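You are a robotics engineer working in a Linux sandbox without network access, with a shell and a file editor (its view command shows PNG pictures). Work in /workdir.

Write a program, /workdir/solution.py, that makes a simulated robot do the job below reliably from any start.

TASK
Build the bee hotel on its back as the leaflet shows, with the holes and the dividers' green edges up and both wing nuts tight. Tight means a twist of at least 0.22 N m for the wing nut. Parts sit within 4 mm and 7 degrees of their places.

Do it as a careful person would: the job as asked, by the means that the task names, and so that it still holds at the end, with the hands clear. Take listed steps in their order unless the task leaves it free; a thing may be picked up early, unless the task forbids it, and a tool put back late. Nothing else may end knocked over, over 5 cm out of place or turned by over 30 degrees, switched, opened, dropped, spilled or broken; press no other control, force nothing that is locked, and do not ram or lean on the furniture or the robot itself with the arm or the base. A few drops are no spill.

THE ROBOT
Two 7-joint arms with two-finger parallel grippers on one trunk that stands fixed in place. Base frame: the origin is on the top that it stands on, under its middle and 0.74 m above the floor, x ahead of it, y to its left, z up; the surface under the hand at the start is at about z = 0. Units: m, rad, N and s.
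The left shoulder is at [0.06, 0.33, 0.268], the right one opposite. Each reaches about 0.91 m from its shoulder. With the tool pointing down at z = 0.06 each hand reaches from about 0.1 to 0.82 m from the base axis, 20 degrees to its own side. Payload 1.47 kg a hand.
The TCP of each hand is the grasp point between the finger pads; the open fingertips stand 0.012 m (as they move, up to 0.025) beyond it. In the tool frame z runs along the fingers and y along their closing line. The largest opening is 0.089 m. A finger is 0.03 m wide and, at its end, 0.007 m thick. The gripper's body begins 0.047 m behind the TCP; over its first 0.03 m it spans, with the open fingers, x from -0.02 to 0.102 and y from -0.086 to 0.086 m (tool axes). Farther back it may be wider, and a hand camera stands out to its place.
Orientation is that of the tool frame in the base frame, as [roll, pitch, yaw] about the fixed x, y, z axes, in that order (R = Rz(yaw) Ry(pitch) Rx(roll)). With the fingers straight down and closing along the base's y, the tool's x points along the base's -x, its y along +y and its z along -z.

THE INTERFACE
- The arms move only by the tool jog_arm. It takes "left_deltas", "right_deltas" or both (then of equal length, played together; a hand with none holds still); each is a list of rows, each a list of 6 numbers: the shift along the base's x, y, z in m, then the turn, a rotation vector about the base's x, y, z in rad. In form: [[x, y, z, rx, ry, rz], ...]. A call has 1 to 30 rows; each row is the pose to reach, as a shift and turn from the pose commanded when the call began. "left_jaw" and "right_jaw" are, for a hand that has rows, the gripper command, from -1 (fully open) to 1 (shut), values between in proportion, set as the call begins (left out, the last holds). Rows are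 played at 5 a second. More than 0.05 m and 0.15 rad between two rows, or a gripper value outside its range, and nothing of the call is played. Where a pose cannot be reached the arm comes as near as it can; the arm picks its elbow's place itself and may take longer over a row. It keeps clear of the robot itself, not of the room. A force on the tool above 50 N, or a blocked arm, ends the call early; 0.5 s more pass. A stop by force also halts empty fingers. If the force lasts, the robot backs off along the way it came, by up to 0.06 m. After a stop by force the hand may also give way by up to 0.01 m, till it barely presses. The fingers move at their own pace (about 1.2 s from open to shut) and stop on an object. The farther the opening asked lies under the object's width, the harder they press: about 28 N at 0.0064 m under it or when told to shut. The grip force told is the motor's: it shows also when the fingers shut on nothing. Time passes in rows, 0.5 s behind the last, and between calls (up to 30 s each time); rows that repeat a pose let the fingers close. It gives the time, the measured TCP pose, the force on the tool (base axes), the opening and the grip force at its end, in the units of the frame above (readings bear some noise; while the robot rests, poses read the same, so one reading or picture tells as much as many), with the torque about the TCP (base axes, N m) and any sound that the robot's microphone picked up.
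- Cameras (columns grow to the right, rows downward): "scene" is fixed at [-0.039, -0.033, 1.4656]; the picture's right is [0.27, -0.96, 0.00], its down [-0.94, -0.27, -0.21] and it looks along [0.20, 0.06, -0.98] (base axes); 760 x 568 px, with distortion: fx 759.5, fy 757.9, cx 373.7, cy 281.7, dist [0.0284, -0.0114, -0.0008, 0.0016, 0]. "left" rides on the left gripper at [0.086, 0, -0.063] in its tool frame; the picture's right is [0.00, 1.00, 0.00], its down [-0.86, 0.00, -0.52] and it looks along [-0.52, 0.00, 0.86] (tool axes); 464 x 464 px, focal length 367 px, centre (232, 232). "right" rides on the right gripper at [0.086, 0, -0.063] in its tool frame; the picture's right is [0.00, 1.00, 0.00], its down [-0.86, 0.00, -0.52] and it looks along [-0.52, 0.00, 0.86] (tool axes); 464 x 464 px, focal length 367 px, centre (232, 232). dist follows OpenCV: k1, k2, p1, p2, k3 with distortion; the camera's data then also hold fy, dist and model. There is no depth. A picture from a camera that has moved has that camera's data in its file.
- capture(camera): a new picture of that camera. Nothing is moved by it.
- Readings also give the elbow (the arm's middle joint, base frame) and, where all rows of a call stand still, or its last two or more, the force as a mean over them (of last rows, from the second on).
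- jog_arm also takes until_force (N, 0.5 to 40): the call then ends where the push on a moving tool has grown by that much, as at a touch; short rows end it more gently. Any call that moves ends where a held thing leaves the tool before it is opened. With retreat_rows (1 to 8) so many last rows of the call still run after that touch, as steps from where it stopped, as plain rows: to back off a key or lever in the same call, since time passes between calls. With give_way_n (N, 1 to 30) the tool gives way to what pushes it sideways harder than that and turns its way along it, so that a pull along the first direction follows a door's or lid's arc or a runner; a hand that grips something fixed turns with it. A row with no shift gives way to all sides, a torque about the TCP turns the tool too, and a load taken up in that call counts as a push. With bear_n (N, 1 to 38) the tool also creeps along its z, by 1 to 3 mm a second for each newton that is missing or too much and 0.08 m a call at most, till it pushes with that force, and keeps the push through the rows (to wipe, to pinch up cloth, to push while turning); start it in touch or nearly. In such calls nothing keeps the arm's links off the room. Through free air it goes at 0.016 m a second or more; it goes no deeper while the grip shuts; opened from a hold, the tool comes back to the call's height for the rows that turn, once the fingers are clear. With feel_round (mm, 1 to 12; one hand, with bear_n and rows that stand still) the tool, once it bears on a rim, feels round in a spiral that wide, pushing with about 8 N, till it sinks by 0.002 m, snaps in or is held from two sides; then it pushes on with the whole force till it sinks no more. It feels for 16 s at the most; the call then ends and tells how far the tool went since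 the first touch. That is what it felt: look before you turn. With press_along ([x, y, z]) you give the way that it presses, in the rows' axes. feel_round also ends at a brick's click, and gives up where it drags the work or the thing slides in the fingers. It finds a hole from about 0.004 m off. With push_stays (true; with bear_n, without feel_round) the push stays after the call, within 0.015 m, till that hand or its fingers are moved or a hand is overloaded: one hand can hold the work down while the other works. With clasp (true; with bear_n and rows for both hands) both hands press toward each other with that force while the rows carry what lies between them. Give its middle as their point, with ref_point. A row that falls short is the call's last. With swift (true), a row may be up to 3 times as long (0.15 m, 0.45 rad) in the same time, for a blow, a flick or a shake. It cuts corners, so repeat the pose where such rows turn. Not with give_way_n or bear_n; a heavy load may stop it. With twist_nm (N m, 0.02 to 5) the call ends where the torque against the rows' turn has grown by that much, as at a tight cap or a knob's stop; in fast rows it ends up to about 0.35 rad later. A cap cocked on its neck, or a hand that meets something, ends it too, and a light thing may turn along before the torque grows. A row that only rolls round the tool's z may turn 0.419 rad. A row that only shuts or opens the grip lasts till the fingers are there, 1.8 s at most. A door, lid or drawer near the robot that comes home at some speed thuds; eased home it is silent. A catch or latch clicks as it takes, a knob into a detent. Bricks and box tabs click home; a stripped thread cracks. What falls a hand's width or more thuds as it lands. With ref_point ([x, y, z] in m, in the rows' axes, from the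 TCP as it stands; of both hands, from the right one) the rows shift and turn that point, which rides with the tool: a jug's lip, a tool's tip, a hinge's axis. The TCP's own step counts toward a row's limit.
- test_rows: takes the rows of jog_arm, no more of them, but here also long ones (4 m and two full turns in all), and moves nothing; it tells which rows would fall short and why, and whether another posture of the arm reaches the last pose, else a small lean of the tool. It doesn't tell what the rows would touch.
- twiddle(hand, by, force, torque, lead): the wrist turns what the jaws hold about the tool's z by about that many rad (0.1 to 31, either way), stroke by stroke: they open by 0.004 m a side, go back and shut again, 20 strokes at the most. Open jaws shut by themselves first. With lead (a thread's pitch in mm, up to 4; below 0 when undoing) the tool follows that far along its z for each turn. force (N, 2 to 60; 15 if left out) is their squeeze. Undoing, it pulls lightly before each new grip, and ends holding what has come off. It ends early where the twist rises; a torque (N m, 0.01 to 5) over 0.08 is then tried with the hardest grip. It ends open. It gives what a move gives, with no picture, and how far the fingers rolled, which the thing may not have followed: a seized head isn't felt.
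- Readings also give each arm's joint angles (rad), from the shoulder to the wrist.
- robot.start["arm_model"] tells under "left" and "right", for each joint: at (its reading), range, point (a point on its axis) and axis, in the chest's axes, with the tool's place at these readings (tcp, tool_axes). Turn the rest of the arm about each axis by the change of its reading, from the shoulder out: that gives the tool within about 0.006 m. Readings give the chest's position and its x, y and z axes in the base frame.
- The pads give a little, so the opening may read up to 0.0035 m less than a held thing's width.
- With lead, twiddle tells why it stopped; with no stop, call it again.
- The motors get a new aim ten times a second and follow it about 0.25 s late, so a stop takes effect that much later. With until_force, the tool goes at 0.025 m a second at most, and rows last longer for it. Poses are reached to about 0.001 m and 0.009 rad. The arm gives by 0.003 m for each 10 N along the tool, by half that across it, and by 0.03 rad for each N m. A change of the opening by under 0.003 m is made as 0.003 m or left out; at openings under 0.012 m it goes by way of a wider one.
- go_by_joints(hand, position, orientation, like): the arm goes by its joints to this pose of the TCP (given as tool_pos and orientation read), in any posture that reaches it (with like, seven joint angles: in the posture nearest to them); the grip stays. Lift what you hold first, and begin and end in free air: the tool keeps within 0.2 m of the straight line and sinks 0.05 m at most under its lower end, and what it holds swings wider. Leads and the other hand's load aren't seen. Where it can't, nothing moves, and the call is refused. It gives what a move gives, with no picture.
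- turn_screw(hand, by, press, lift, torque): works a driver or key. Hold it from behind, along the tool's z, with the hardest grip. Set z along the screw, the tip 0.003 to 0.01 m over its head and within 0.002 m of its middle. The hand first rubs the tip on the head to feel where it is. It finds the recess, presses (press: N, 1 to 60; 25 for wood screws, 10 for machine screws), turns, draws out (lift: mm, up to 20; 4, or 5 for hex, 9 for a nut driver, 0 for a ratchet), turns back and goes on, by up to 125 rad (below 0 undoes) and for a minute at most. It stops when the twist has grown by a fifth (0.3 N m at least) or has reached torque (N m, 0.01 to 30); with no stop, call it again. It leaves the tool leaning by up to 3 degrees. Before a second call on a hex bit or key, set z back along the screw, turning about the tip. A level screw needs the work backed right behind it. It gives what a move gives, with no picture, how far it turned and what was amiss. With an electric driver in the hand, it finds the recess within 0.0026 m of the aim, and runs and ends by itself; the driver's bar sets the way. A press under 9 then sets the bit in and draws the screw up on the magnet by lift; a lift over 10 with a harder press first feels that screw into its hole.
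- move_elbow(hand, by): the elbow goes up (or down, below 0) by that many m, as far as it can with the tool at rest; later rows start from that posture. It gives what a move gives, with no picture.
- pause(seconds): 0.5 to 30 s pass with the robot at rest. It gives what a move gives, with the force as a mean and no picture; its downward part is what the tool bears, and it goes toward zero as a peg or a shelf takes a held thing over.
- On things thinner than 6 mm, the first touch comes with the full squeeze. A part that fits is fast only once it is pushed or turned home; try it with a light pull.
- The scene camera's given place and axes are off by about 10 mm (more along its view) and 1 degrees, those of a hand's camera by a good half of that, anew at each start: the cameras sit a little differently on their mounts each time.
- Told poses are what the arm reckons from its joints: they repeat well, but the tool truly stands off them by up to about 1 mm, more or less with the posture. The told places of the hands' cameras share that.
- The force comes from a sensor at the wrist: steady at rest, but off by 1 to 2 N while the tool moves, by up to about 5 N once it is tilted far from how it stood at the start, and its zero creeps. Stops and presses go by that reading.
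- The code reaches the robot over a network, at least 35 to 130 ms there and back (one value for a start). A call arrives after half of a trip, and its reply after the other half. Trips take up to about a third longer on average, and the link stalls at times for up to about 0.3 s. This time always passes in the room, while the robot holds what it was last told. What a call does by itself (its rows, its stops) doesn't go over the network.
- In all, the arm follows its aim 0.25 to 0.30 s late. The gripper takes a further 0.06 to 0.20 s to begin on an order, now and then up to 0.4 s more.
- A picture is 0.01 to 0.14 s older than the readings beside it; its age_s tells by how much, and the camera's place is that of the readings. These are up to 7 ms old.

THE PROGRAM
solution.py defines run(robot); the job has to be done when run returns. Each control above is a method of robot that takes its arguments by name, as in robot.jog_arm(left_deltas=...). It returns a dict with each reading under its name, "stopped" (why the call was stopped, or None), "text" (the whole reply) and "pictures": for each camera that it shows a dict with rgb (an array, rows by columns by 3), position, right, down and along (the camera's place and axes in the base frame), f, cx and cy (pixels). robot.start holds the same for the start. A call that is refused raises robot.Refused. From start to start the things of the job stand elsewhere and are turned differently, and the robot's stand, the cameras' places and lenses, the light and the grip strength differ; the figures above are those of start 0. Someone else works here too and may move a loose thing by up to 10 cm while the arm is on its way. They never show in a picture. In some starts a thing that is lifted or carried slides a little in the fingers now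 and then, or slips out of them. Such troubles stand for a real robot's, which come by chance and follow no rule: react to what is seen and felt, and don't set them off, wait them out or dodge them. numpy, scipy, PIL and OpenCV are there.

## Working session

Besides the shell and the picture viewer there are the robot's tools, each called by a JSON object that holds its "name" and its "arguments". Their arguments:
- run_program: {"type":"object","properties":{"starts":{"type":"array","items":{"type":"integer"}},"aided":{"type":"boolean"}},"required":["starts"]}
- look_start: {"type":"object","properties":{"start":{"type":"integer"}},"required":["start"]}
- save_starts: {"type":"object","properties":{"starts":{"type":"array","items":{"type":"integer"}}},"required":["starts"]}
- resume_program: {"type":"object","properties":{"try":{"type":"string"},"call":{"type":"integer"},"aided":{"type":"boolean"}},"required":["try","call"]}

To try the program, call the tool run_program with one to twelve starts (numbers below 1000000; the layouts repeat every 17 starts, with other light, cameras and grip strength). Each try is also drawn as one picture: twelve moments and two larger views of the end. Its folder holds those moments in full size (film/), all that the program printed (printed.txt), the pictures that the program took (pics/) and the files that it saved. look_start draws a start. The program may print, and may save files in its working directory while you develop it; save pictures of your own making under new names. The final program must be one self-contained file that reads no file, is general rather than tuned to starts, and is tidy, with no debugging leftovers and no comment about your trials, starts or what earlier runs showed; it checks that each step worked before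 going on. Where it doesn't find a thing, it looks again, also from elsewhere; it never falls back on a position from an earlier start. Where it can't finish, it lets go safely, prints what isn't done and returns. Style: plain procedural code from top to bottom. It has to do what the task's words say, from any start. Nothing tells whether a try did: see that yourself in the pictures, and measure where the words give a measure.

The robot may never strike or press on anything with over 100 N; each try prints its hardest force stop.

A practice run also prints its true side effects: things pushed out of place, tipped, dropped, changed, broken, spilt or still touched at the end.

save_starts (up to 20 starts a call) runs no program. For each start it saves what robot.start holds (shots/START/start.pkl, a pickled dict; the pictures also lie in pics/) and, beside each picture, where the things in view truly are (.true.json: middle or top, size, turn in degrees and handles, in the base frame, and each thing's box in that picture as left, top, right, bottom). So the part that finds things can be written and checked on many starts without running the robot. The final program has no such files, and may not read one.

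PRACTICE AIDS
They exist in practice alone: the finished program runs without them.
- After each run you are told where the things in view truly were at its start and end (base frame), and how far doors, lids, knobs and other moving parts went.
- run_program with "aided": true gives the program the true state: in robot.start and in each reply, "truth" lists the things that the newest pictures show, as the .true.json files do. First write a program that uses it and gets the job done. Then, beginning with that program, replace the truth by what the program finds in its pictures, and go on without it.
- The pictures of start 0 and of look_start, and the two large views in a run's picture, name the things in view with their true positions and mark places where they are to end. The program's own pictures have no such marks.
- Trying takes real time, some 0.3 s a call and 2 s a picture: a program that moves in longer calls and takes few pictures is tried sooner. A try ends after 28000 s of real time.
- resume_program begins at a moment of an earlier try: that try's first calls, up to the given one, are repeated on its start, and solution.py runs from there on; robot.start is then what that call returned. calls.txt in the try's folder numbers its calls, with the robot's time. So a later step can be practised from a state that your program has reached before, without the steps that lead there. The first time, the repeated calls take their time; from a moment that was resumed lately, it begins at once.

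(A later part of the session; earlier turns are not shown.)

{"name": "run_program", "arguments": {"starts": [31,36,37,38,39,40,41,42,43,44,45,46], "aided": true}}

```text
start 31: the program ran to its end; ended at 954 s after 584 calls; force stops 0; side effects: none; picture: runs/033_start31/film.png
truly, at the start (base frame, m): hotel case middle [0.383, -0.103, 0.053], turned 75.0 degrees; long divider middle [0.318, 0.2, 0.039], turned -90.0 degrees; short divider middle [0.242, 0.2, 0.039], turned -90.0 degrees; short divider middle [0.28, 0.2, 0.039], turned -90.0 degrees; drilled block middle [0.132, -0.129, 0.033], turned -65.0 degrees; drilled block middle [0.322, -0.291, 0.033], turned -153.0 degrees; drilled log middle [0.269, -0.43, 0.033], turned 175.0 degrees; drilled log middle [0.495, -0.374, 0.033], turned 44.0 degrees; cane bundle middle [0.195, -0.225, 0.033], turned 99.0 degrees; cane bundle middle [0.514, -0.475, 0.033], turned 70.0 degrees; mesh guard middle [0.433, 0.22, 0.01], turned -82.0 degrees; wing nut middle [0.336, -0.378, 0.008], turned 132.0 degrees; wing nut middle [0.381, -0.481, 0.008], turned -58.0 degrees; leaflet middle [0.664, -0.078, 0.133], turned -94.0 degrees
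truly, at the end (base frame, m): hotel case middle [0.383, -0.101, 0.053], turned 75.0 degrees; long divider middle [0.412, -0.11, 0.041], turned -105.0 degrees; short divider middle [0.406, -0.137, 0.041], turned 165.0 degrees; short divider middle [0.42, -0.083, 0.041], turned 165.0 degrees; drilled block middle [0.452, -0.063, 0.041], turned -105.0 degrees; drilled block middle [0.371, -0.157, 0.041], turned -13.0 degrees; drilled log middle [0.401, -0.049, 0.041], turned -100.0 degrees; drilled log middle [0.425, -0.171, 0.041], turned 72.0 degrees; cane bundle middle [0.439, -0.119, 0.041], turned 68.0 degrees; cane bundle middle [0.386, -0.103, 0.041], turned 135.0 degrees; mesh guard middle [0.414, -0.11, 0.086], turned -105.0 degrees; wing nut middle [0.44, -0.009, 0.106], turned -132.0 degrees; wing nut middle [0.386, -0.21, 0.106], turned 139.0 degrees

start 36: the program ran to its end; ended at 937 s after 605 calls; force stops 0; side effects: none; picture: runs/033_start36/film.png
truly, at the start (base frame, m): hotel case middle [0.361, -0.081, 0.053], turned -92.0 degrees; long divider middle [0.318, 0.15, 0.039], turned -90.0 degrees; short divider middle [0.242, 0.15, 0.039], turned -90.0 degrees; short divider middle [0.28, 0.15, 0.039], turned -90.0 degrees; drilled block middle [0.39, -0.518, 0.033], turned -117.0 degrees; drilled log middle [0.157, -0.05, 0.033], turned 64.0 degrees; drilled log middle [0.408, -0.369, 0.033], turned -149.0 degrees; cane bundle middle [0.2, -0.212, 0.033], turned 39.0 degrees; cane bundle middle [0.386, -0.263, 0.033], turned -154.0 degrees; mesh guard middle [0.434, 0.265, 0.01], turned -87.0 degrees; wing nut middle [0.268, -0.251, 0.008], turned -88.0 degrees; wing nut middle [0.268, -0.346, 0.008], turned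 -96.0 degrees; leaflet middle [0.646, -0.059, 0.133], turned -89.0 degrees
truly, at the end (base frame, m): hotel case middle [0.362, -0.081, 0.053], turned -93.0 degrees; long divider middle [0.331, -0.079, 0.041], turned -93.0 degrees; short divider middle [0.329, -0.107, 0.041], turned 177.0 degrees; short divider middle [0.333, -0.051, 0.041], turned 177.0 degrees; drilled block middle [0.301, -0.133, 0.041], turned -4.0 degrees; drilled block middle [0.363, -0.025, 0.041], turned 88.0 degrees; drilled log middle [0.304, -0.022, 0.041], turned 27.0 degrees; drilled log middle [0.354, -0.137, 0.041], turned -87.0 degrees; cane bundle middle [0.359, -0.082, 0.041], turned 19.0 degrees; cane bundle middle [0.301, -0.079, 0.041], turned -161.0 degrees; mesh guard middle [0.332, -0.08, 0.086], turned -93.0 degrees; wing nut middle [0.336, 0.024, 0.106], turned -3.0 degrees; wing nut middle [0.325, -0.184, 0.106], turned 120.0 degrees

start 37: the program ran to its end; ended at 1219 s after 770 calls; force stops 0; side effects: none; picture: runs/033_start37/film.png
truly, at the start (base frame, m): hotel case middle [0.4, 0.068, 0.053], turned -82.0 degrees; long divider middle [0.318, 0.35, 0.039], turned -90.0 degrees; short divider middle [0.242, 0.35, 0.039], turned -90.0 degrees; short divider middle [0.28, 0.35, 0.039], turned -90.0 degrees; drilled block middle [0.236, 0.206, 0.033], turned 67.0 degrees; drilled block middle [0.135, -0.197, 0.033], turned 11.0 degrees; drilled log middle [0.238, 0.017, 0.033], turned 19.0 degrees; drilled log middle [0.477, -0.185, 0.033], turned -131.0 degrees; cane bundle middle [0.274, -0.23, 0.033], turned -175.0 degrees; cane bundle middle [0.544, -0.325, 0.033], turned -70.0 degrees; mesh guard middle [0.434, 0.516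, 0.01], turned 94.0 degrees; wing nut middle [0.382, -0.34, 0.008], turned -129.0 degrees; wing nut middle [0.167, 0.109, 0.008], turned 109.0 degrees; leaflet middle [0.655, 0.2, 0.133], turned -88.0 degrees
truly, at the end (base frame, m): hotel case middle [0.399, 0.067, 0.053], turned -83.0 degrees; long divider middle [0.368, 0.063, 0.041], turned -82.0 degrees; short divider middle [0.373, 0.035, 0.041], turned -173.0 degrees; short divider middle [0.365, 0.091, 0.041], turned -172.0 degrees; drilled block middle [0.347, 0.004, 0.041], turned 98.0 degrees; drilled block middle [0.389, 0.121, 0.041], turned 7.0 degrees; drilled log middle [0.404, 0.011, 0.041], turned -75.0 degrees; drilled log middle [0.332, 0.114, 0.041], turned -75.0 degrees; cane bundle middle [0.341, 0.059, 0.041], turned -149.0 degrees; cane bundle middle [0.394, 0.068, 0.041], turned -17.0 degrees; mesh guard middle [0.368, 0.063, 0.086], turned -83.0 degrees; wing nut middle [0.355, 0.167, 0.106], turned -103.0 degrees; wing nut middle [0.382, -0.04, 0.106], turned 133.0 degrees

start 38: the program ran to its end; ended at 871 s after 540 calls; force stops 0; side effects: none; picture: runs/033_start38/film.png
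truly, at the start (base frame, m): hotel case middle [0.387, 0.114, 0.053], turned 158.0 degrees; long divider middle [0.318, 0.35, 0.039], turned -90.0 degrees; short divider middle [0.242, 0.35, 0.039], turned -90.0 degrees; short divider middle [0.28, 0.35, 0.039], turned -90.0 degrees; drilled block middle [0.231, -0.113, 0.033], turned 54.0 degrees; drilled block middle [0.457, -0.075, 0.033], turned -140.0 degrees; drilled log middle [0.407, -0.195, 0.033], turned 75.0 degrees; drilled log middle [0.169, -0.295, 0.033], turned -24.0 degrees; cane bundle middle [0.389, -0.369, 0.033], turned -137.0 degrees; cane bundle middle [0.498, -0.281, 0.033], turned 142.0 degrees; mesh guard middle [0.496, 0.403, 0.01], turned -98.0 degrees; wing nut middle [0.258, -0.269, 0.008], turned 48.0 degrees; wing nut middle [0.159, 0.037, 0.008], turned -101.0 degrees; leaflet middle [0.648, 0.051, 0.133], turned -90.0 degrees
truly, at the end (base frame, m): hotel case middle [0.388, 0.116, 0.053], turned 157.0 degrees; long divider middle [0.401, 0.145, 0.041], turned 157.0 degrees; short divider middle [0.375, 0.156, 0.041], turned -112.0 degrees; short divider middle [0.426, 0.134, 0.041], turned -113.0 degrees; drilled block middle [0.359, 0.192, 0.041], turned -24.0 degrees; drilled block middle [0.441, 0.098, 0.041], turned 157.0 degrees; drilled log middle [0.338, 0.14, 0.041], turned 151.0 degrees; drilled log middle [0.461, 0.148, 0.041], turned -90.0 degrees; cane bundle middle [0.389, 0.119, 0.041], turned -90.0 degrees; cane bundle middle [0.41, 0.17, 0.041], turned -150.0 degrees; mesh guard middle [0.401, 0.144, 0.086], turned 157.0 degrees; wing nut middle [0.496, 0.104, 0.106], turned 159.0 degrees; wing nut middle [0.304, 0.185, 0.106], turned 43.0 degrees

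start 39: the program ran to its end; ended at 925 s after 576 calls; force stops 0; side effects: none; picture: runs/033_start39/film.png
truly, at the start (base frame, m): hotel case middle [0.278, 0.126, 0.053], turned -171.0 degrees; long divider middle [0.318, 0.35, 0.039], turned -90.0 degrees; short divider middle [0.242, 0.35, 0.039], turned -90.0 degrees; short divider middle [0.28, 0.35, 0.039], turned -90.0 degrees; drilled block middle [0.317, -0.059, 0.033], turned -163.0 degrees; drilled block middle [0.123, -0.099, 0.033], turned 147.0 degrees; drilled log middle [0.49, 0.11, 0.033], turned 173.0 degrees; drilled log middle [0.316, -0.265, 0.033], turned -174.0 degrees; cane bundle middle [0.437, -0.186, 0.033], turned 48.0 degrees; cane bundle middle [0.469, -0.033, 0.033], turned 85.0 degrees; mesh guard middle [0.56, 0.465, 0.01], turned -148.0 degrees; wing nut middle [0.405, -0.3, 0.008], turned -80.0 degrees; wing nut middle [0.233, -0.361, 0.008], turned 43.0 degrees; leaflet middle [0.671, 0.108, 0.133], turned -92.0 degrees
truly, at the end (base frame, m): hotel case middle [0.278, 0.127, 0.053], turned -172.0 degrees; long divider middle [0.274, 0.157, 0.041], turned -171.0 degrees; short divider middle [0.246, 0.153, 0.041], turned -82.0 degrees; short divider middle [0.301, 0.161, 0.041], turned -82.0 degrees; drilled block middle [0.332, 0.139, 0.041], turned -173.0 degrees; drilled block middle [0.214, 0.176, 0.041], turned 99.0 degrees; drilled log middle [0.222, 0.122, 0.041], turned -105.0 degrees; drilled log middle [0.324, 0.193, 0.041], turned -171.0 degrees; cane bundle middle [0.278, 0.13, 0.041], turned 71.0 degrees; cane bundle middle [0.269, 0.184, 0.041], turned 121.0 degrees; mesh guard middle [0.275, 0.157, 0.086], turned -171.0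 degrees; wing nut middle [0.376, 0.172, 0.106], turned -136.0 degrees; wing nut middle [0.171, 0.142, 0.106], turned 64.0 degrees

start 40: the program ran to its end; ended at 898 s after 547 calls; force stops 0; side effects: none; picture: runs/033_start40/film.png
truly, at the start (base frame, m): hotel case middle [0.22, 0.06, 0.053], turned -13.0 degrees; long divider middle [0.318, 0.35, 0.039], turned -90.0 degrees; short divider middle [0.242, 0.35, 0.039], turned -90.0 degrees; short divider middle [0.28, 0.35, 0.039], turned -90.0 degrees; drilled block middle [0.367, -0.219, 0.033], turned 164.0 degrees; drilled block middle [0.435, -0.058, 0.033], turned 151.0 degrees; drilled log middle [0.252, -0.152, 0.033], turned 152.0 degrees; drilled log middle [0.407, -0.346, 0.033], turned 68.0 degrees; cane bundle middle [0.341, -0.128, 0.033], turned 39.0 degrees; cane bundle middle [0.23, -0.271, 0.033], turned -102.0 degrees; mesh guard middle [0.572, 0.469, 0.01], turned -158.0 degrees; wing nut middle [0.515, -0.225, 0.008], turned -119.0 degrees; wing nut middle [0.126, -0.122, 0.008], turned -38.0 degrees; leaflet middle [0.656, 0.134, 0.133], turned -91.0 degrees
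truly, at the end (base frame, m): hotel case middle [0.221, 0.06, 0.053], turned -13.0 degrees; short divider middle [0.241, 0.024, 0.041], turned -103.0 degrees; short divider middle [0.186, 0.036, 0.041], turned -103.0 degrees; drilled block middle [0.165, 0.07, 0.041], turned 167.0 degrees; drilled block middle [0.262, -0.011, 0.041], turned 77.0 degrees; drilled log middle [0.153, 0.014, 0.041], turned -128.0 degrees; drilled log middle [0.275, 0.045, 0.041], turned 162.0 degrees; cane bundle middle [0.207, 0.001, 0.041], turned 47.0 degrees; cane bundle middle [0.221, 0.055, 0.041], turned -79.0 degrees; mesh guard middle [0.214, 0.028, 0.086], turned 167.0 degrees; wing nut middle [0.113, 0.052, 0.106], turned 110.0 degrees; wing nut middle [0.315, 0.006, 0.106], turned 141.0 degrees

start 41: the program ran to its end; ended at 971 s after 605 calls; force stops 0; side effects: none; picture: runs/033_start41/film.png
truly, at the start (base frame, m): hotel case middle [0.241, 0.043, 0.053], turned 116.0 degrees; long divider middle [0.318, 0.3, 0.039], turned -90.0 degrees; short divider middle [0.242, 0.3, 0.039], turned -90.0 degrees; short divider middle [0.28, 0.3, 0.039], turned -90.0 degrees; drilled block middle [0.321, -0.368, 0.033], turned -144.0 degrees; drilled block middle [0.411, -0.213, 0.033], turned 118.0 degrees; drilled log middle [0.168, -0.27, 0.033], turned -2.0 degrees; drilled log middle [0.585, -0.311, 0.033], turned 98.0 degrees; cane bundle middle [0.427, -0.139, 0.033], turned 0.0 degrees; cane bundle middle [0.498, 0.082, 0.033], turned 102.0 degrees; mesh guard middle [0.44, 0.355, 0.01], turned -88.0 degrees; wing nut middle [0.467, -0.043, 0.008], turned 151.0 degrees; wing nut middle [0.279, -0.277, 0.008], turned 167.0 degrees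; leaflet middle [0.655, 0.01, 0.133], turned -93.0 degrees
truly, at the end (base frame, m): hotel case middle [0.24, 0.043, 0.053], turned 115.0 degrees; short divider middle [0.281, 0.031, 0.041], turned -155.0 degrees; short divider middle [0.257, 0.082, 0.041], turned 26.0 degrees; drilled block middle [0.269, 0.119, 0.041], turned -64.0 degrees; drilled block middle [0.268, -0.007, 0.041], turned -65.0 degrees; drilled log middle [0.317, 0.016, 0.041], turned -1.0 degrees; drilled log middle [0.219, 0.094, 0.041], turned 176.0 degrees; cane bundle middle [0.243, 0.043, 0.041], turned 50.0 degrees; cane bundle middle [0.295, 0.067, 0.041], turned 111.0 degrees; mesh guard middle [0.269, 0.056, 0.086], turned 115.0 degrees; wing nut middle [0.224, 0.15, 0.106], turned -129.0 degrees; wing nut middle [0.313, -0.038, 0.106], turned -1.0 degrees

start 42: the program ran to its end; ended at 867 s after 591 calls; force stops 0; side effects: none; picture: runs/033_start42/film.png
truly, at the start (base frame, m): hotel case middle [0.331, 0.152, 0.053], turned -72.0 degrees; long divider middle [0.268, 0.4, 0.039], turned -90.0 degrees; short divider middle [0.192, 0.4, 0.039], turned -90.0 degrees; short divider middle [0.23, 0.4, 0.039], turned -90.0 degrees; drilled block middle [0.35, -0.297, 0.033], turned 173.0 degrees; drilled block middle [0.161, 0.115, 0.033], turned -77.0 degrees; drilled log middle [0.373, -0.128, 0.033], turned 3.0 degrees; drilled log middle [0.405, -0.049, 0.033], turned 105.0 degrees; cane bundle middle [0.263, -0.169, 0.033], turned -80.0 degrees; cane bundle middle [0.187, -0.162, 0.033], turned -120.0 degrees; mesh guard middle [0.506, 0.516, 0.01], turned -163.0 degrees; wing nut middle [0.111, 0.18, 0.008], turned 88.0 degrees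; wing nut middle [0.091, 0.104, 0.008], turned 135.0 degrees; leaflet middle [0.589, 0.085, 0.133], turned -85.0 degrees
truly, at the end (base frame, m): hotel case middle [0.333, 0.151, 0.053], turned -71.0 degrees; long divider middle [0.304, 0.142, 0.041], turned -71.0 degrees; short divider middle [0.294, 0.167, 0.041], turned -161.0 degrees; short divider middle [0.312, 0.115, 0.041], turned 19.0 degrees; drilled block middle [0.313, 0.204, 0.041], turned -72.0 degrees; drilled block middle [0.295, 0.081, 0.041], turned -161.0 degrees; drilled log middle [0.26, 0.186, 0.041], turned 45.0 degrees; drilled log middle [0.347, 0.099, 0.041], turned 104.0 degrees; cane bundle middle [0.331, 0.15, 0.041], turned -76.0 degrees; cane bundle middle [0.276, 0.133, 0.041], turned -131.0 degrees; mesh guard middle [0.302, 0.141, 0.086], turned 109.0 degrees; wing nut middle [0.111, 0.18, 0.008], turned 88.0 degrees; wing nut middle [0.336, 0.043, 0.106], turned 171.0 degrees; leaflet middle [0.589, 0.085, 0.133], turned -85.0 degrees
Not finished: the lying nut cannot be reached. Still to be fitted: wing nut.

start 43: the program ran to its end; ended at 880 s after 577 calls; force stops 0; side effects: none; picture: runs/033_start43/film.png
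truly, at the start (base frame, m): hotel case middle [0.421, 0.014, 0.053], turned -93.0 degrees; long divider middle [0.318, 0.25, 0.039], turned -90.0 degrees; short divider middle [0.242, 0.25, 0.039], turned -90.0 degrees; short divider middle [0.28, 0.25, 0.039], turned -90.0 degrees; drilled block middle [0.319, -0.267, 0.033], turned -126.0 degrees; drilled block middle [0.223, 0.084, 0.033], turned 139.0 degrees; drilled log middle [0.098, -0.052, 0.033], turned 161.0 degrees; drilled log middle [0.274, -0.378, 0.033], turned 72.0 degrees; cane bundle middle [0.186, -0.048, 0.033], turned -102.0 degrees; cane bundle middle [0.555, -0.381, 0.033], turned 120.0 degrees; mesh guard middle [0.547, 0.3, 0.01], turned -135.0 degrees; wing nut middle [0.351, -0.178, 0.008], turned 179.0 degrees; wing nut middle [0.462, -0.154, 0.008], turned -176.0 degrees; leaflet middle [0.657, -0.116, 0.133], turned -94.0 degrees
truly, at the end (base frame, m): hotel case middle [0.421, 0.013, 0.053], turned -93.0 degrees; long divider middle [0.39, 0.016, 0.041], turned -93.0 degrees; short divider middle [0.388, -0.013, 0.041], turned 177.0 degrees; short divider middle [0.392, 0.043, 0.041], turned 177.0 degrees; drilled block middle [0.421, 0.069, 0.041], turned -91.0 degrees; drilled block middle [0.359, -0.04, 0.041], turned 177.0 degrees; drilled log middle [0.415, -0.042, 0.041], turned 92.0 degrees; drilled log middle [0.365, 0.072, 0.041], turned 147.0 degrees; cane bundle middle [0.362, 0.017, 0.041], turned -98.0 degrees; cane bundle middle [0.417, 0.012, 0.041], turned -88.0 degrees; mesh guard middle [0.39, 0.014, 0.086], turned 87.0 degrees; wing nut middle [0.396, 0.119, 0.106], turned 166.0 degrees; wing nut middle [0.384, -0.089, 0.106], turned 149.0 degrees

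start 44: the program ran to its end; ended at 310 s after 203 calls; force stops 0; side effects: none; picture: runs/033_start44/film.png
truly, at the start (base frame, m): hotel case middle [0.385, 0.023, 0.053], turned -88.0 degrees; long divider middle [0.318, 0.25, 0.039], turned -90.0 degrees; short divider middle [0.242, 0.25, 0.039], turned -90.0 degrees; short divider middle [0.28, 0.25, 0.039], turned -90.0 degrees; drilled block middle [0.612, -0.259, 0.033], turned -175.0 degrees; drilled block middle [0.212, -0.341, 0.033], turned -161.0 degrees; drilled log middle [0.545, -0.236, 0.033], turned 86.0 degrees; drilled log middle [0.146, -0.131, 0.033], turned -148.0 degrees; cane bundle middle [0.328, -0.3, 0.033], turned -131.0 degrees; cane bundle middle [0.343, -0.183, 0.033], turned 66.0 degrees; mesh guard middle [0.445, 0.309, 0.01], turned -93.0 degrees; wing nut middle [0.252, -0.143, 0.008], turned 123.0 degrees; wing nut middle [0.203, 0.086, 0.008], turned 71.0 degrees; leaflet middle [0.637, 0.05, 0.133], turned -90.0 degrees
truly, at the end (base frame, m): hotel case middle [0.392, 0.03, 0.053], turned -91.0 degrees; long divider middle [0.361, 0.031, 0.041], turned -91.0 degrees; short divider middle [0.361, 0.003, 0.041], turned 179.0 degrees; short divider middle [0.361, 0.058, 0.041], turned 179.0 degrees; drilled block middle [0.333, -0.024, 0.041], turned -91.0 degrees; drilled block middle [0.385, 0.094, 0.098], turned -93.0 degrees; drilled log middle [0.545, -0.236, 0.033], turned 86.0 degrees; drilled log middle [0.146, -0.131, 0.033], turned -148.0 degrees; cane bundle middle [0.328, -0.3, 0.033], turned -131.0 degrees; cane bundle middle [0.343, -0.183, 0.033], turned 66.0 degrees; mesh guard middle [0.445, 0.309, 0.01], turned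 -93.0 degrees; wing nut middle [0.252, -0.143, 0.008], turned 123.0 degrees; wing nut middle [0.203, 0.086, 0.008], turned 71.0 degrees; leaflet middle [0.637, 0.05, 0.133], turned -90.0 degrees
Not finished: the block is stuck above its place. Still to be fitted: block, log, log, cane bundle, cane bundle, guard, wing nut, wing nut.

start 45: the program ran to its end; ended at 985 s after 620 calls; force stops 0; side effects: none; picture: runs/033_start45/film.png
truly, at the start (base frame, m): hotel case middle [0.382, 0.117, 0.053], turned -89.0 degrees; long divider middle [0.318, 0.35, 0.039], turned -90.0 degrees; short divider middle [0.242, 0.35, 0.039], turned -90.0 degrees; short divider middle [0.28, 0.35, 0.039], turned -90.0 degrees; drilled block middle [0.208, -0.02, 0.033], turned 38.0 degrees; drilled block middle [0.371, -0.133, 0.033], turned 102.0 degrees; drilled log middle [0.316, -0.215, 0.033], turned 64.0 degrees; cane bundle middle [0.57, -0.245, 0.033], turned -175.0 degrees; cane bundle middle [0.405, -0.275, 0.033], turned -152.0 degrees; mesh guard middle [0.454, 0.407, 0.01], turned -93.0 degrees; wing nut middle [0.386, -0.032, 0.008], turned 159.0 degrees; wing nut middle [0.19, 0.17, 0.008], turned -36.0 degrees; leaflet middle [0.652, 0.161, 0.133], turned -89.0 degrees
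truly, at the end (base frame, m): hotel case middle [0.381, 0.115, 0.053], turned -89.0 degrees; long divider middle [0.35, 0.114, 0.041], turned -89.0 degrees; short divider middle [0.351, 0.087, 0.041], turned -179.0 degrees; short divider middle [0.35, 0.143, 0.041], turned -179.0 degrees; drilled block middle [0.377, 0.171, 0.041], turned 94.0 degrees; drilled block middle [0.324, 0.058, 0.041], turned -179.0 degrees; drilled log middle [0.322, 0.17, 0.041], turned 36.0 degrees; cane bundle middle [0.377, 0.115, 0.041], turned -149.0 degrees; cane bundle middle [0.321, 0.114, 0.041], turned -85.0 degrees; mesh guard middle [0.35, 0.115, 0.086], turned 91.0 degrees; wing nut middle [0.348, 0.219, 0.106], turned 4.0 degrees; wing nut middle [0.352, 0.011, 0.106], turned 124.0 degrees

start 46: the program ran to its end; ended at 855 s after 551 calls; force stops 0; side effects: none; picture: runs/033_start46/film.png
truly, at the start (base frame, m): hotel case middle [0.406, 0.11, 0.053], turned -77.0 degrees; long divider middle [0.318, 0.35, 0.039], turned -90.0 degrees; short divider middle [0.242, 0.35, 0.039], turned -90.0 degrees; short divider middle [0.28, 0.35, 0.039], turned -90.0 degrees; drilled block middle [0.214, 0.202, 0.033], turned 104.0 degrees; drilled block middle [0.278, -0.187, 0.033], turned -144.0 degrees; drilled log middle [0.221, -0.038, 0.033], turned -96.0 degrees; drilled log middle [0.459, -0.114, 0.033], turned -63.0 degrees; cane bundle middle [0.327, -0.296, 0.033], turned 50.0 degrees; cane bundle middle [0.489, -0.271, 0.033], turned 76.0 degrees; mesh guard middle [0.421, 0.425, 0.01], turned -84.0 degrees; wing nut middle [0.131, -0.036, 0.008], turned -19.0 degrees; wing nut middle [0.174, -0.221, 0.008], turned -123.0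 degrees; leaflet middle [0.661, 0.095, 0.133], turned -93.0 degrees
truly, at the end (base frame, m): hotel case middle [0.406, 0.109, 0.053], turned -77.0 degrees; long divider middle [0.375, 0.103, 0.041], turned -78.0 degrees; short divider middle [0.382, 0.076, 0.041], turned -167.0 degrees; short divider middle [0.37, 0.131, 0.041], turned -167.0 degrees; drilled block middle [0.391, 0.163, 0.041], turned -168.0 degrees; drilled block middle [0.361, 0.043, 0.041], turned -77.0 degrees; drilled log middle [0.413, 0.053, 0.041], turned -71.0 degrees; drilled log middle [0.337, 0.151, 0.041], turned -18.0 degrees; cane bundle middle [0.348, 0.096, 0.041], turned 110.0 degrees; cane bundle middle [0.401, 0.109, 0.041], turned 96.0 degrees; mesh guard middle [0.376, 0.101, 0.086], turned 102.0 degrees; wing nut middle [0.398, 0.001, 0.106], turned 128.0 degrees; wing nut middle [0.353, 0.204, 0.106], turned 16.0 degrees
```

```bash
cd /workdir/dev; python3 sum.py 033 | grep -v "not recog\|straighten\|no route" | cut -c1-170; awk '$1>=160' ../runs/033_start44/log.txt | grep -v " seen " | cut -c1-180
```

```text
== 033_start31
   short divide | 98 166s in hand 0.9412 [-3.2 -0. 0. ] [-0. -0. 0.1] width 0.0059 TRUE [ 1.8 -1.1 -2.8] yaw -0.6 tilt 3
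   short divide | 98 166s TROUBLE the short divider has slid in the fingers
   short divide | 101 177s NOTE set down [0.18 0.02] [ 0.2582 0.1097 16.4962] [-0.1 -0.1 0.3]
   block right  | 164 270s stop: stopped in row 6 (right hand): the held thing left the tool; the commanded pose is now the measured one
   block right  | 164 270s TROUBLE the block has slipped out of the fingers
   block left c | 184 302s in hand 0.9444 [ 1.4 -0. 10.2] [-0. -0. -0.] width 0.0473 TRUE [ 0.1 1.9 -1. ] yaw 0.5 tilt 1
   log right co | 231 375s in hand 1.0 [-0.1 -0. 4.3] [ 0. -0. 3.1] width 0.0465 TRUE [-0.5 -0.5 0.2] yaw -0.4 tilt 0
   failed tests 1 ; last: 581 949s checkpoint 12
== 033_start36
   block right  | 158 250s near 0 0.7485 [ 1.0429 -1.6582] -0.0997 TRUE [-2.4 2.6 0.5] yaw 6.0 tilt 0
   block right  | 164 259s in hand 0.8699 [-1.8 0.4 1.7] [ 0. 0. -0.1] width 0.0473 TRUE [1.5 0.3 1.3] yaw 0.0 tilt 0
   block right  | 166 260s in hand 0.7721 [-8.3 0.3 5.4] [-0. 0. -1.3] width 0.0473 TRUE [11.1 -0. 1.1] yaw -0.6 tilt 0
   block right  | 168 263s down: short by 32.9032 force [-0.1 -0.2 0.7]
   block right  | 176 275s in hand 0.8286 [-2.2 -0.6 1.3] [-0. -0. -0.5] width 0.0473 TRUE [ -0.6 -13.4 2. ] yaw -0.9 tilt 1
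   block right  | 178 276s in hand 0.796 [-2.8 0.1 1.7] [-0. 0. 0.8] width 0.0473 TRUE [ -0.6 -16.4 1.2] yaw -0.9 tilt 1
   block right  | 180 280s down: short by 30.9122 force [-0.4 0.1 0.9]
   block right  | 188 288s in hand 0.8684 [-2.7 0.1 1.7] [-0. -0. -0.4] width 0.0473 TRUE [ -0.9 -19.7 2.6] yaw -1.2 tilt 1
   block right  | 190 289s in hand 0.8055 [-2.4 0.2 1.5] [ 0. 0. -0.3] width 0.0473 TRUE [ -0.8 -22.9 2.7] yaw -1.1 tilt 1
   block right  | 192 293s down: short by 30.6495 force [-0.3 0. 1. ]
   block right  | 197 300s TROUBLE the block does not go into its place
   block right  | 200 311s NOTE set down [ 0.18 -0.34] [-0.8711 -0.2279 -1.4332] [ 0. -0.5 0.7]
   failed tests 0 ; last: 602 930s checkpoint 12
== 033_start37
   short divide | 122 204s in hand 0.9375 [-2.2 0.2 0. ] [0. 0. 0.3] width 0.0059 TRUE [ 0.5 -0.2 -3.4] yaw -0.6 tilt 4
   short divide | 122 204s TROUBLE the short divider has slid in the fingers
   short divide | 125 214s NOTE set down [ 0.3 -0.1] [ 0.1776 -0.0554 7.9962] [ 1.3 -0.3 0.2]
   block right  | 172 284s down: short by 37.923 force [0.1 0.6 0. ]
   block right  | 184 298s down: short by 37.1176 force [ 0.1 -0.1 -0.8]
   block right  | 219 350s case 0.8746 [-2.5643 -0.3628] 0.2524 TRUE [ 0.8 -2.3 0.5] yaw 0.1 tilt 0
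   block right  | 223 354s down: short by 32.8704 force [-0.2 -1.2 -0.6]
   block right  | 233 365s case 0.7783 [-0.8458 -0.0337] -0.0681 TRUE [ 0.5 -2.9 0.5] yaw 0.2 tilt 0
   block right  | 235 368s down: short by 33.6549 force [-0.4 -1. 0.4]
   block right  | 243 376s case 0.86 [ 0.3336 -0.1845] 0.083 TRUE [ 0.6 -2.5 0.5] yaw 0.2 tilt 0
   block right  | 245 378s case 0.7566 [-0.5707 0.1846] -0.1098 TRUE [ 0.5 -3.1 0.5] yaw 0.3 tilt 0
   block right  | 247 381s down: short by 33.9045 force [ 0.2 -0.8 0.8]
   block right  | 252 388s TROUBLE the block does not go into its place
   block right  | 256 402s NOTE set down [ 0.18 -0.1 ] [0.2379 0.9291 0.3597] [ 0.4 -0.5 0.3]
   block right  | 268 418s near 0.032 0.0037 [-2.6855 -1.8417] -0.0823 TRUE [44.8 35.4 0.5] yaw 3.6 tilt 0
   block right  | 268 418s TROUBLE the block is not between the fingers
   block right  | 274 427s TROUBLE the block is not where it was
   block right  | 289 446s stop: stopped in row 7 (right hand): the held thing left the tool; the commanded pose is now the measured one
   block right  | 289 446s TROUBLE the block has slipped out of the fingers
   block left c | 338 534s down: short by 37.2501 force [0.3 0.1 0.3]
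   log right co | 397 623s down: short by 1.5346 force [ 0.4 -0.2 3.6]
   cane bundle  | 415 647s in hand 0.9211 [ 2.1 -0.1 -0.8] [ 0. -0. 0.1] width 0.0468 TRUE [ 0. -0.8 -0.9] yaw -0.2 tilt 0
   cane bundle  | 419 655s down: short by 1.5664 force [ 0.8 -0.4 1.1]
   standing nut | 502 786s in hand 0.8456 [-0.3 0.2 0. ] [0. 0. 3.4] width 0.0372 TRUE [-0.2 -0. 0.4] yaw 3.7 tilt 3
   standing nut | 634 1004s in hand 0.7462 [-1.5 0.5 0. ] [-0. 0. 6.7] width 0.0372 TRUE [-2.2 -1.2 0.6] yaw 7.1 tilt 5
   standing nut | 636 1006s in hand 0.7307 [-0. 0. 0.] [ 0. -0. 0.1] width 0.0372 TRUE [-2.5 -1.5 1.5] yaw 7.0 tilt 5
   standing nut | 638 1007s in hand 0.7562 [-0.1 0. 0. ] [ 0. -0. -0.2] width 0.0372 TRUE [-2.3 -0.8 1.4] yaw 6.3 tilt 5
   standing nut | 640 1009s in hand 0.788 [ 0. -0. 0.] [ 0. 0. -0.] width 0.0372 TRUE [-2.5 -1.3 0.3] yaw 6.8 tilt 5
   standing nut | 653 1030s in hand 0.8655 [ 2.2 -0.4 -0. ] [ 0.1 4.6 -0.9] width 0.0372 TRUE [-0.8 -0.9 -0.6] yaw 6.3 tilt 6
   standing nut | 672 1053s in hand 0.8952 [-1. 0. -0.] [-0. -3.6 -1.6] width 0.0372 TRUE [-1.6 -0.4 0.2] yaw 4.8 tilt 5
   failed tests 4 ; last: 767 1211s checkpoint 12
== 033_start38
   log right co | 210 331s in hand 1.0 [-0.5 -0.7 1.3] [-0. 3.1 -0.1] width 0.0467 TRUE [-0.7 -0.2 1.4] yaw -0.3 tilt 0
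   failed tests 0 ; last: 536 862s checkpoint 12
== 033_start39
   short divide | 100 167s down: short by 31.4872 force [ 0.2 0. -0.3]
   short divide | 112 192s NOTE pressed 2.1414
   short divide | 116 202s NOTE pressed 2.2414
   cane bundle  | 242 379s in hand 1.0 [-0. 0. 2.6] [-0. 0. -3.1] width 0.0464 TRUE [-0.4 -0.1 0.3] yaw -0.1 tilt 0
   standing nut | 337 524s in hand 0.8766 [-0.7 0.1 -0. ] [0. 0. 2.7] width 0.0371 TRUE [0.5 0.6 0.4] yaw 3.2 tilt 2
   standing nut | 353 538s TROUBLE the hand has no room to turn the wing nut
   failed tests 8 ; last: 573 918s checkpoint 12
== 033_start40
   failed tests 0 ; last: 543 888s checkpoint 12
== 033_start41
   short divide | 98 164s case 0.5463 [ 0.1833 -0.8322] -0.2046 TRUE [-0.8 -1.3 0.5] yaw 0.7 tilt 0
   block right  | 166 272s in hand 0.9363 [0.9 0.1 2.1] [-0. 0. 0.1] width 0.0472 TRUE [-0.7 -0.6 -1.3] yaw -0.3 tilt 0
   log right co | 192 314s down: short by 1.5467 force [0.3 0.5 0.3]
   log right co | 204 329s near 0 0.4762 [ 2.8256 -1.8237] 0.0948 TRUE [-2.9 2.3 0.5] yaw -5.5 tilt 0
   log right co | 210 338s in hand 1.0 [-12. -0.4 9.1] [0. 4.6 0.4] width 0.0468 TRUE [ 1.3 14.2 1.9] yaw 0.0 tilt 0
   log right co | 210 338s case 0.6696 [-2.564 1.5001] 1.0239 TRUE [-0.1 4.1 0.5] yaw -0.6 tilt 0
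   log right co | 212 340s in hand 1.0 [-0. -0.2 0. ] [ 0. -0. -0.1] width 0.0468 TRUE [ 1.3 14.8 0.4] yaw -0.1 tilt 5
   log right co | 212 340s case 0.5201 [-2.034 0.2559] -0.3211 TRUE [-0.7 5.9 0.5] yaw -0.3 tilt 0
   log right co | 214 343s down: short by 33.3921 force [ 0.8 0.2 -0.4]
   log right co | 222 353s in hand 0.9535 [ 0. -0. 0.] [0. 0. 0.4] width 0.0468 TRUE [13.2 6.1 0.9] yaw 0.0 tilt 5
   log right co | 222 353s case 0.6657 [4.3869 1.1467] -0.6439 TRUE [2.4 2.2 0.5] yaw 0.4 tilt 0
   log right co | 224 354s in hand 1.0 [-19.9 0. 13.1] [-0. 0. 0.1] width 0.0468 TRUE [34.7 16.5 1.4] yaw 0.2 tilt 4
   log right co | 224 354s case 0.5382 [ 0.0305 -2.0909] -0.2407 TRUE [0.6 1.1 0.5] yaw 0.6 tilt 0
   log right co | 226 356s in hand 1.0 [-0. 0. -0.] [0. 0. 0.] width 0.0468 TRUE [34.6 16.5 0.9] yaw 0.7 tilt 5
   log right co | 228 359s down: short by 32.3074 force [ 0.4 -1.7 -0.4]
   log right co | 236 369s in hand 1.0 [0. 0. 0.] [-0. 0. -0.1] width 0.0468 TRUE [ 2.8 38.3 1.5] yaw -0.2 tilt 4
   log right co | 236 369s case 0.5653 [-3.4821 0.6951] 0.9659 TRUE [-0.3 4.8 0.5] yaw -0.3 tilt 0
   log right co | 238 371s in hand 1.0 [-0. 0. -0.] [-0. 0. 0.] width 0.0468 TRUE [ 1.9 39. 1.4] yaw -0.0 tilt 5
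   log right co | 238 371s case 0.5383 [-0.4215 -0.2796] -0.0521 TRUE [-0.7 5. 0.5] yaw -0.2 tilt 0
   log right co | 240 374s down: short by 33.9767 force [ 0.4 0.4 -0.4]
   log right co | 245 381s TROUBLE the log does not go into its place
   log right co | 248 391s NOTE set down [ 0.18 -0.22] [ 1.30000e-03 -4.62400e-01 1.33192e+01] [-0.1 -1.8 0. ]
   log right co | 257 404s TROUBLE the log is not where it was
   log right co | 274 426s case 0.6249 [ 3.6247 -0.8988] -0.3442 TRUE [0.1 1.2 0.5] yaw 0.1 tilt 0
   standing nut | 387 603s in hand 0.8426 [-1.6 -0.3 0. ] [-0. 0. -5.2] width 0.0372 TRUE [-1.8 -1.3 1.2] yaw -5.5 tilt 4
   standing nut | 389 604s in hand 0.776 [ 0. 0. -0.] [-0. 0. -0.] width 0.0372 TRUE [-2.6 -0.7 1.4] yaw -5.6 tilt 4
   standing nut | 391 605s in hand 0.765 [ 0. -0. 0.] [-0. 0. 0.] width 0.0372 TRUE [-2.4 -0.8 1.2] yaw -5.5 tilt 4
   standing nut | 393 607s in hand 0.8149 [ 0. 0. -0.] [ 0. -0. 0.1] width 0.0372 TRUE [-2.4 -1.1 0.6] yaw -4.9 tilt 4
   failed tests 1 ; last: 602 964s checkpoint 12
== 033_start42
   lying nut ri | 310 475s near 0.032 0.0084 [-0.0824 -3.0525] -0.0017 TRUE [67. 4.2 0. ] yaw 37.7 tilt 90
   lying nut ri | 310 475s TROUBLE the lying nut is not between the fingers
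   lying nut ri | 316 481s TROUBLE the lying nut is not where it was
   nut on its | 329 498s TROUBLE the grip on the nut on its left wing is not as it should be
   nut on its | 336 507s TROUBLE the nut on its left wing does not stand as it did
   standing nut | 486 733s TROUBLE the lying nut cannot be reached
   standing nut | 507 760s TROUBLE the lying nut cannot be reached
   standing nut | 528 788s TROUBLE the lying nut cannot be reached
   standing nut | 549 815s TROUBLE the lying nut cannot be reached
   standing nut | 570 841s TROUBLE the lying nut cannot be reached
   standing nut | 591 867s TROUBLE the lying nut cannot be reached
   failed tests 65 ; last: 591 867s checkpoint 11
== 033_start43
   block right  | 148 231s down: short by 38.1474 force [ 0.1 0.5 -0.8]
   block right  | 160 243s down: short by 38.245 force [-0.1 0.8 0. ]
   block right  | 190 278s in hand 0.9167 [ 2.2 0. -0.8] [-0. 0. -0.2] width 0.0473 TRUE [-1.2 0.4 -0.3] yaw 0.3 tilt 0
   standing nut | 475 719s in hand 0.8461 [-0.2 -0.1 -0. ] [ 0. -0. 1.2] width 0.0371 TRUE [-2.3 0.9 0.4] yaw 0.9 tilt 1
   standing nut | 481 723s in hand 0.9094 [-0. -0. 0.] [-0. 0. -0.2] width 0.0371 TRUE [-2.4 0.7 -0. ] yaw 0.8 tilt 1
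   failed tests 1 ; last: 574 874s checkpoint 12
== 033_start44
   block right  | 160 256s near 0 0.6389 [-2.2296 6.4364] -0.0421 TRUE [ 4.2 -4. 0.5] yaw 2.0 tilt 0
   block right  | 166 266s in hand 0.7361 [-5.2 0. 3.3] [0. 0. 2.3] width 0.0472 TRUE [ 4.3 0.1 -0.1] yaw 2.5 tilt 0
   block right  | 168 267s in hand 0.8676 [ 2. 2.4 -1.7] [-0. 1.3 0.2] width 0.0472 TRUE [1. 2.4 0.1] yaw 2.0 tilt 1
   block right  | 170 270s down: short by 31.0971 force [-0.5 -0.6 0.3]
   block right  | 178 279s in hand 0.9857 [-21.2 -1. 14.3] [-0. 0. -2.8] width 0.0472 TRUE [26.3 3.6 2.1] yaw -0.3 tilt 2
   block right  | 180 280s in hand 0.9722 [-6. 1.3 3.5] [ 0. -0. -0.2] width 0.0472 TRUE [32.9 4.9 2.1] yaw -0.1 tilt 2
   block right  | 180 280s case 0.5452 [-1.5353 0.4629] -0.9849 TRUE [0.5 0.8 0.5] yaw 0.4 tilt 0
   block right  | 182 283s down: short by 40.0221 force [-1.9 0.1 0.9]
   block right  | 188 290s case 0.4361 [-5.3389 5.2026] -2.5674 TRUE [1.5 1.7 0.5] yaw 0.0 tilt 0
   block right  | 188 290s sits block 0.0138 [-3.4611 4.6912] -4.0054 TRUE [19.5 -5.7 67.5] yaw 22.4 tilt 4
   block right  | 193 298s NOTE pressed 65.8414
   block right  | 196 301s NOTE pressed 65.7414
   block right  | 199 304s NOTE pressed 65.4414
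   block right  | 200 306s TROUBLE the block is stuck above its place
   failed tests 0 ; last: 200 306s checkpoint 4
== 033_start45
   long divider | 75 135s stop: stopped in row 7 (right hand): the held thing left the tool; the commanded pose is now the measured one
   long divider | 75 135s TROUBLE the long divider has slipped out of the fingers
   long divider | 97 167s in hand 0.9912 [1.2 0. 0. ] [0. 0. 0.] width 0.006 TRUE [ 0.8 -1.6 -3.1] yaw -0.4 tilt 1
   long divider | 99 168s in hand 1.0 [0. 0.1 0. ] [-0. -0. 0.1] width 0.006 TRUE [ 0.9 -1.9 -3.5] yaw 0.0 tilt 1
   long divider | 101 172s down: short by 66.8871 force [ 0.2 0. -0.5]
   long divider | 109 180s in hand 0.9917 [-0.1 -0.1 0. ] [-0. 0. -0.2] width 0.006 TRUE [-0.2 -2. -3.7] yaw 0.1 tilt 1
   long divider | 111 181s in hand 0.9948 [0. 0.1 0. ] [-0. -0. 0.1] width 0.006 TRUE [ 0.1 -2.2 -3.1] yaw 0.1 tilt 1
   long divider | 113 185s down: short by 64.0932 force [-0.1 0.1 -0.3]
   long divider | 121 193s in hand 0.9853 [-0. -0. 0.] [ 0. 0. -0.] width 0.006 TRUE [-0.1 -2.2 -3.5] yaw 0.1 tilt 1
   long divider | 123 195s in hand 0.9805 [-0. -0.1 -0. ] [ 0. 0. -0.1] width 0.006 TRUE [-0. -1.4 -3.6] yaw -0.3 tilt 1
   long divider | 125 202s down: short by 2.7903 force [0. 0.3 0.2]
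   long divider | 135 222s NOTE pressed -0.5586
   long divider | 139 233s NOTE pressed -0.5586
   log right co | 261 414s near 0.032 0.0073 [-0.8356 -1.1929] 0.0537 TRUE [74.3 38.1 0.5] yaw 7.2 tilt 0
   log right co | 261 414s TROUBLE the log is not between the fingers
   log right co | 267 422s TROUBLE the log is not where it was
   guard left c | 353 552s in hand 0.6804 [-0.4 0.2 2.5] [-0. 3.7 -0. ] width 0.02 TRUE [ 0.5 -0.7 0.7] yaw -0.1 tilt 4
   failed tests 0 ; last: 617 980s checkpoint 12
== 033_start46
   failed tests 3 ; last: 548 850s checkpoint 12
160 256s    near 0 0.6389 [-2.2296  6.4364] -0.0421 TRUE [ 4.2 -4.   0.5] yaw 2.0 tilt 0
162 259s    width 0.0472 force [-0.2 -0.2 -0.1]
165 266s put block cost 0.4009 [-0.056  0.028] 0 0
166 266s    in hand 0.7361 [-5.2  0.   3.3] [0.  0.  2.3] width 0.0472 TRUE [ 4.3  0.1 -0.1] yaw 2.5 tilt 0
166 266s    case 0.7404 [-0.1714  0.0224] 0.0342 TRUE [-0.2 -0.2  0.5] yaw -0.5 tilt 0
168 267s    in hand 0.8676 [ 2.   2.4 -1.7] [-0.   1.3  0.2] width 0.0472 TRUE [1.  2.4 0.1] yaw 2.0 tilt 1
168 267s    case 0.6897 [-0.3672 -0.754 ] -0.3505 TRUE [ 0.6 -0.4  0.5] yaw -0.1 tilt 0
170 270s    stop: stopped in row 7 (right hand): the force on the tool changed by as much as was asked; the commanded pose now l
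170 270s    down: short by 31.0971 force [-0.5 -0.6  0.3]
171 272s    pull 1.8 2.0 [-0.1  0.2  0.2] 0.0472
172 273s    pull 3.0 3.3 [0.1 0.3 0.3] 0.0472
173 275s    pull 4.5 4.9 [0.1 0.2 0.1] 0.0472
174 277s    pull 6.5 7.0 [0.2 0.1 0. ] 0.0472
177 279s put block cost 0.3647 [-0.056  0.028] 0 0
178 279s    in hand 0.9857 [-21.2  -1.   14.3] [-0.   0.  -2.8] width 0.0472 TRUE [26.3  3.6  2.1] yaw -0.3 tilt 2
178 279s    case 0.6153 [0.4436 0.6084] 0.4031 TRUE [-0.1 -0.2  0.5] yaw -0.5 tilt 0
180 280s    in hand 0.9722 [-6.   1.3  3.5] [ 0.  -0.  -0.2] width 0.0472 TRUE [32.9  4.9  2.1] yaw -0.1 tilt 2
180 280s    case 0.5452 [-1.5353  0.4629] -0.9849 TRUE [0.5 0.8 0.5] yaw 0.4 tilt 0
182 283s    stop: stopped in row 4 (right hand): the force on the tool changed by as much as was asked; the commanded pose now l
182 283s    down: short by 40.0221 force [-1.9  0.1  0.9]
183 284s    pull 1.8 1.3 [  4.7   1.8 -12. ] 0.0472
188 290s    case 0.4361 [-5.3389  5.2026] -2.5674 TRUE [1.5 1.7 0.5] yaw 0.0 tilt 0
188 290s    sits block 0.0138 [-3.4611  4.6912] -4.0054 TRUE [19.5 -5.7 67.5] yaw 22.4 tilt 4
193 298s    stop: stopped in row 4 (right hand): the force on the tool changed by as much as was asked; the commanded pose now l
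193 298s    NOTE pressed 65.8414
196 301s    stop: stopped in row 3 (right hand): the force on the tool changed by as much as was asked; the commanded pose now l
196 301s    NOTE pressed 65.7414
199 304s    stop: stopped in row 3 (right hand): the force on the tool changed by as much as was asked; the commanded pose now l
199 304s    NOTE pressed 65.4414
200 306s TROUBLE the block is stuck above its place
200 306s checkpoint 4
```

```bash
cd /workdir/dev; n=$(grep "checkpoint 11" ../runs/033_start42/log.txt | head -1 | cut -d' ' -f1); awk -v n=$n '$1>=n' ../runs/033_start42/log.txt | grep -v " seen " | cut -c1-210 | head -42
```

```text
457 701s    case 0.7683 [0.6901 1.0676] 0.832 TRUE [ 0.5 -1.2  0.5] yaw 0.2 tilt 0
457 701s checkpoint 11
458 701s    test: [0.117  0.1801 0.0271] (row 7: the arm would meet the other arm; short by 0.004 m and 0.0 rad; no clear posture reaches the last pose from here; it does 
459 701s    test: [0.117  0.1795 0.0271] (row 7: the arm would meet the other arm; short by 0.006 m and 0.0 rad; no clear posture reaches the last pose from here; it does 
460 701s    test: [0.1135 0.179  0.0284] (row 7: the arm would meet the other arm; short by 0.023 m and 0.035 rad; no clear posture reaches the last pose from here; it doe
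461 701s    test: [0.1134 0.1802 0.0284] (row 7: the arm would meet the other arm; short by 0.029 m and 0.035 rad; no clear posture reaches the last pose from here; it doe
462 701s    test: [0.117  0.1807 0.0271] (row 7: the arm would meet the other arm; short by 0.006 m and 0.0 rad; no clear posture reaches the last pose from here; it does 
463 701s    test: [0.1091 0.1784 0.0293] (row 7: the arm would meet the other arm; short by 0.026 m and 0.052 rad; another posture of the arm reaches the last pose)
464 701s    test: [0.109  0.1804 0.0293] (row 6: the arm would meet the other arm; short by 0.015 m and 0.017 rad; no clear posture reaches the last pose from here; it doe
465 701s    test: [0.1136 0.1814 0.0284] (row 7: the arm would meet the other arm; short by 0.031 m and 0.035 rad; no clear posture reaches the last pose from here; it doe
469 709s    test: [0.117  0.1801 0.0271] (row 21: joint 2, 4 at its end (1 is at the shoulder); short by 0.03 m and 0.0 rad; another posture of the arm reaches the last po
470 709s    test: [0.117  0.1795 0.0271] (row 21: joint 2, 4 at its end (1 is at the shoulder); short by 0.017 m and 0.0 rad; another posture of the arm reaches the last p
471 709s    test: [0.1092 0.1823 0.0293] (row 22: the arm would meet the other arm; short by 0.035 m and 0.087 rad; no clear posture reaches the last pose from here; it do
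471 709s    no route left [0.0886 0.1755 0.1096]
472 709s    test: [0.1091 0.1784 0.0293] (row 28: the arm would meet the robot's body; short by 0.009 m and 0.0 rad; another posture of the arm reaches the last pose)
472 709s    no route left [0.0883 0.181  0.1096]
472 709s    NOTE straighten right True [-0.499, -0.248, -0.52, 1.969, -0.127, 1.395, 0.106]
473 712s    no route right [0.1043 0.1805 0.1111]
473 712s    NOTE straighten right True [0.265, -0.625, 0.009, 2.215, 0.002, 1.552, 0.271]
473 712s    no route right [0.1044 0.1777 0.1111]
473 712s    NOTE straighten right True [0.265, -0.625, 0.009, 2.215, 0.002, 1.552, 0.271]
473 712s    no route right [0.0886 0.1755 0.1096]
473 712s    NOTE straighten right True [0.265, -0.625, 0.009, 2.215, 0.002, 1.552, 0.271]
473 712s    no route right [0.0883 0.181  0.1096]
473 712s    NOTE straighten right True [0.265, -0.625, 0.009, 2.215, 0.002, 1.552, 0.271]
473 712s    no route right [0.1046 0.1832 0.1111]
473 712s    NOTE straighten right True [0.265, -0.625, 0.009, 2.215, 0.002, 1.552, 0.271]
474 712s    test: [0.1091 0.1784 0.0293] (row 20: the arm would meet the other arm; short by 0.02 m and 0.052 rad; another posture of the arm reaches the last pose)
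474 712s    NOTE straighten right True [0.265, -0.625, 0.009, 2.215, 0.002, 1.552, 0.271]
475 712s    test: [0.109  0.1804 0.0293] (row 20: the arm would meet the other arm; short by 0.024 m and 0.07 rad; no clear posture reaches the last pose from here; it doe
475 712s    NOTE straighten right True [0.265, -0.625, 0.009, 2.215, 0.002, 1.552, 0.271]
475 712s    no route right [0.0889 0.1864 0.1096]
477 717s    NOTE straighten left True [-0.117, -0.344, -0.826, 1.97, -0.255, 1.412, 0.227]
478 720s    no route left [0.1043 0.1805 0.1111]
478 720s    NOTE straighten left True [0.269, -0.625, 0.007, 2.217, 0.0, 1.552, 0.272]
478 720s    no route left [0.1044 0.1777 0.1111]
480 724s    NOTE straighten right True [-0.218, -0.314, -0.749, 1.974, -0.216, 1.401, 0.195]
482 726s    test: [0.1092 0.1823 0.0293] (row 20: the arm would meet the other arm; short by 0.038 m and 0.105 rad; no clear posture reaches the last pose from here; it do
484 731s    NOTE straighten left True [-0.216, -0.312, -0.752, 1.972, -0.213, 1.4, 0.194]
485 733s    no route left [0.0886 0.1755 0.1096]
485 733s    NOTE straighten left True [0.26, -0.623, 0.009, 2.215, 0.007, 1.55, 0.267]
486 733s    test: [0.1091 0.1784 0.0293] (row 18: the arm would meet the robot's body; short by 0.012 m and 0.0 rad; another posture of the arm reaches the last pose)
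```

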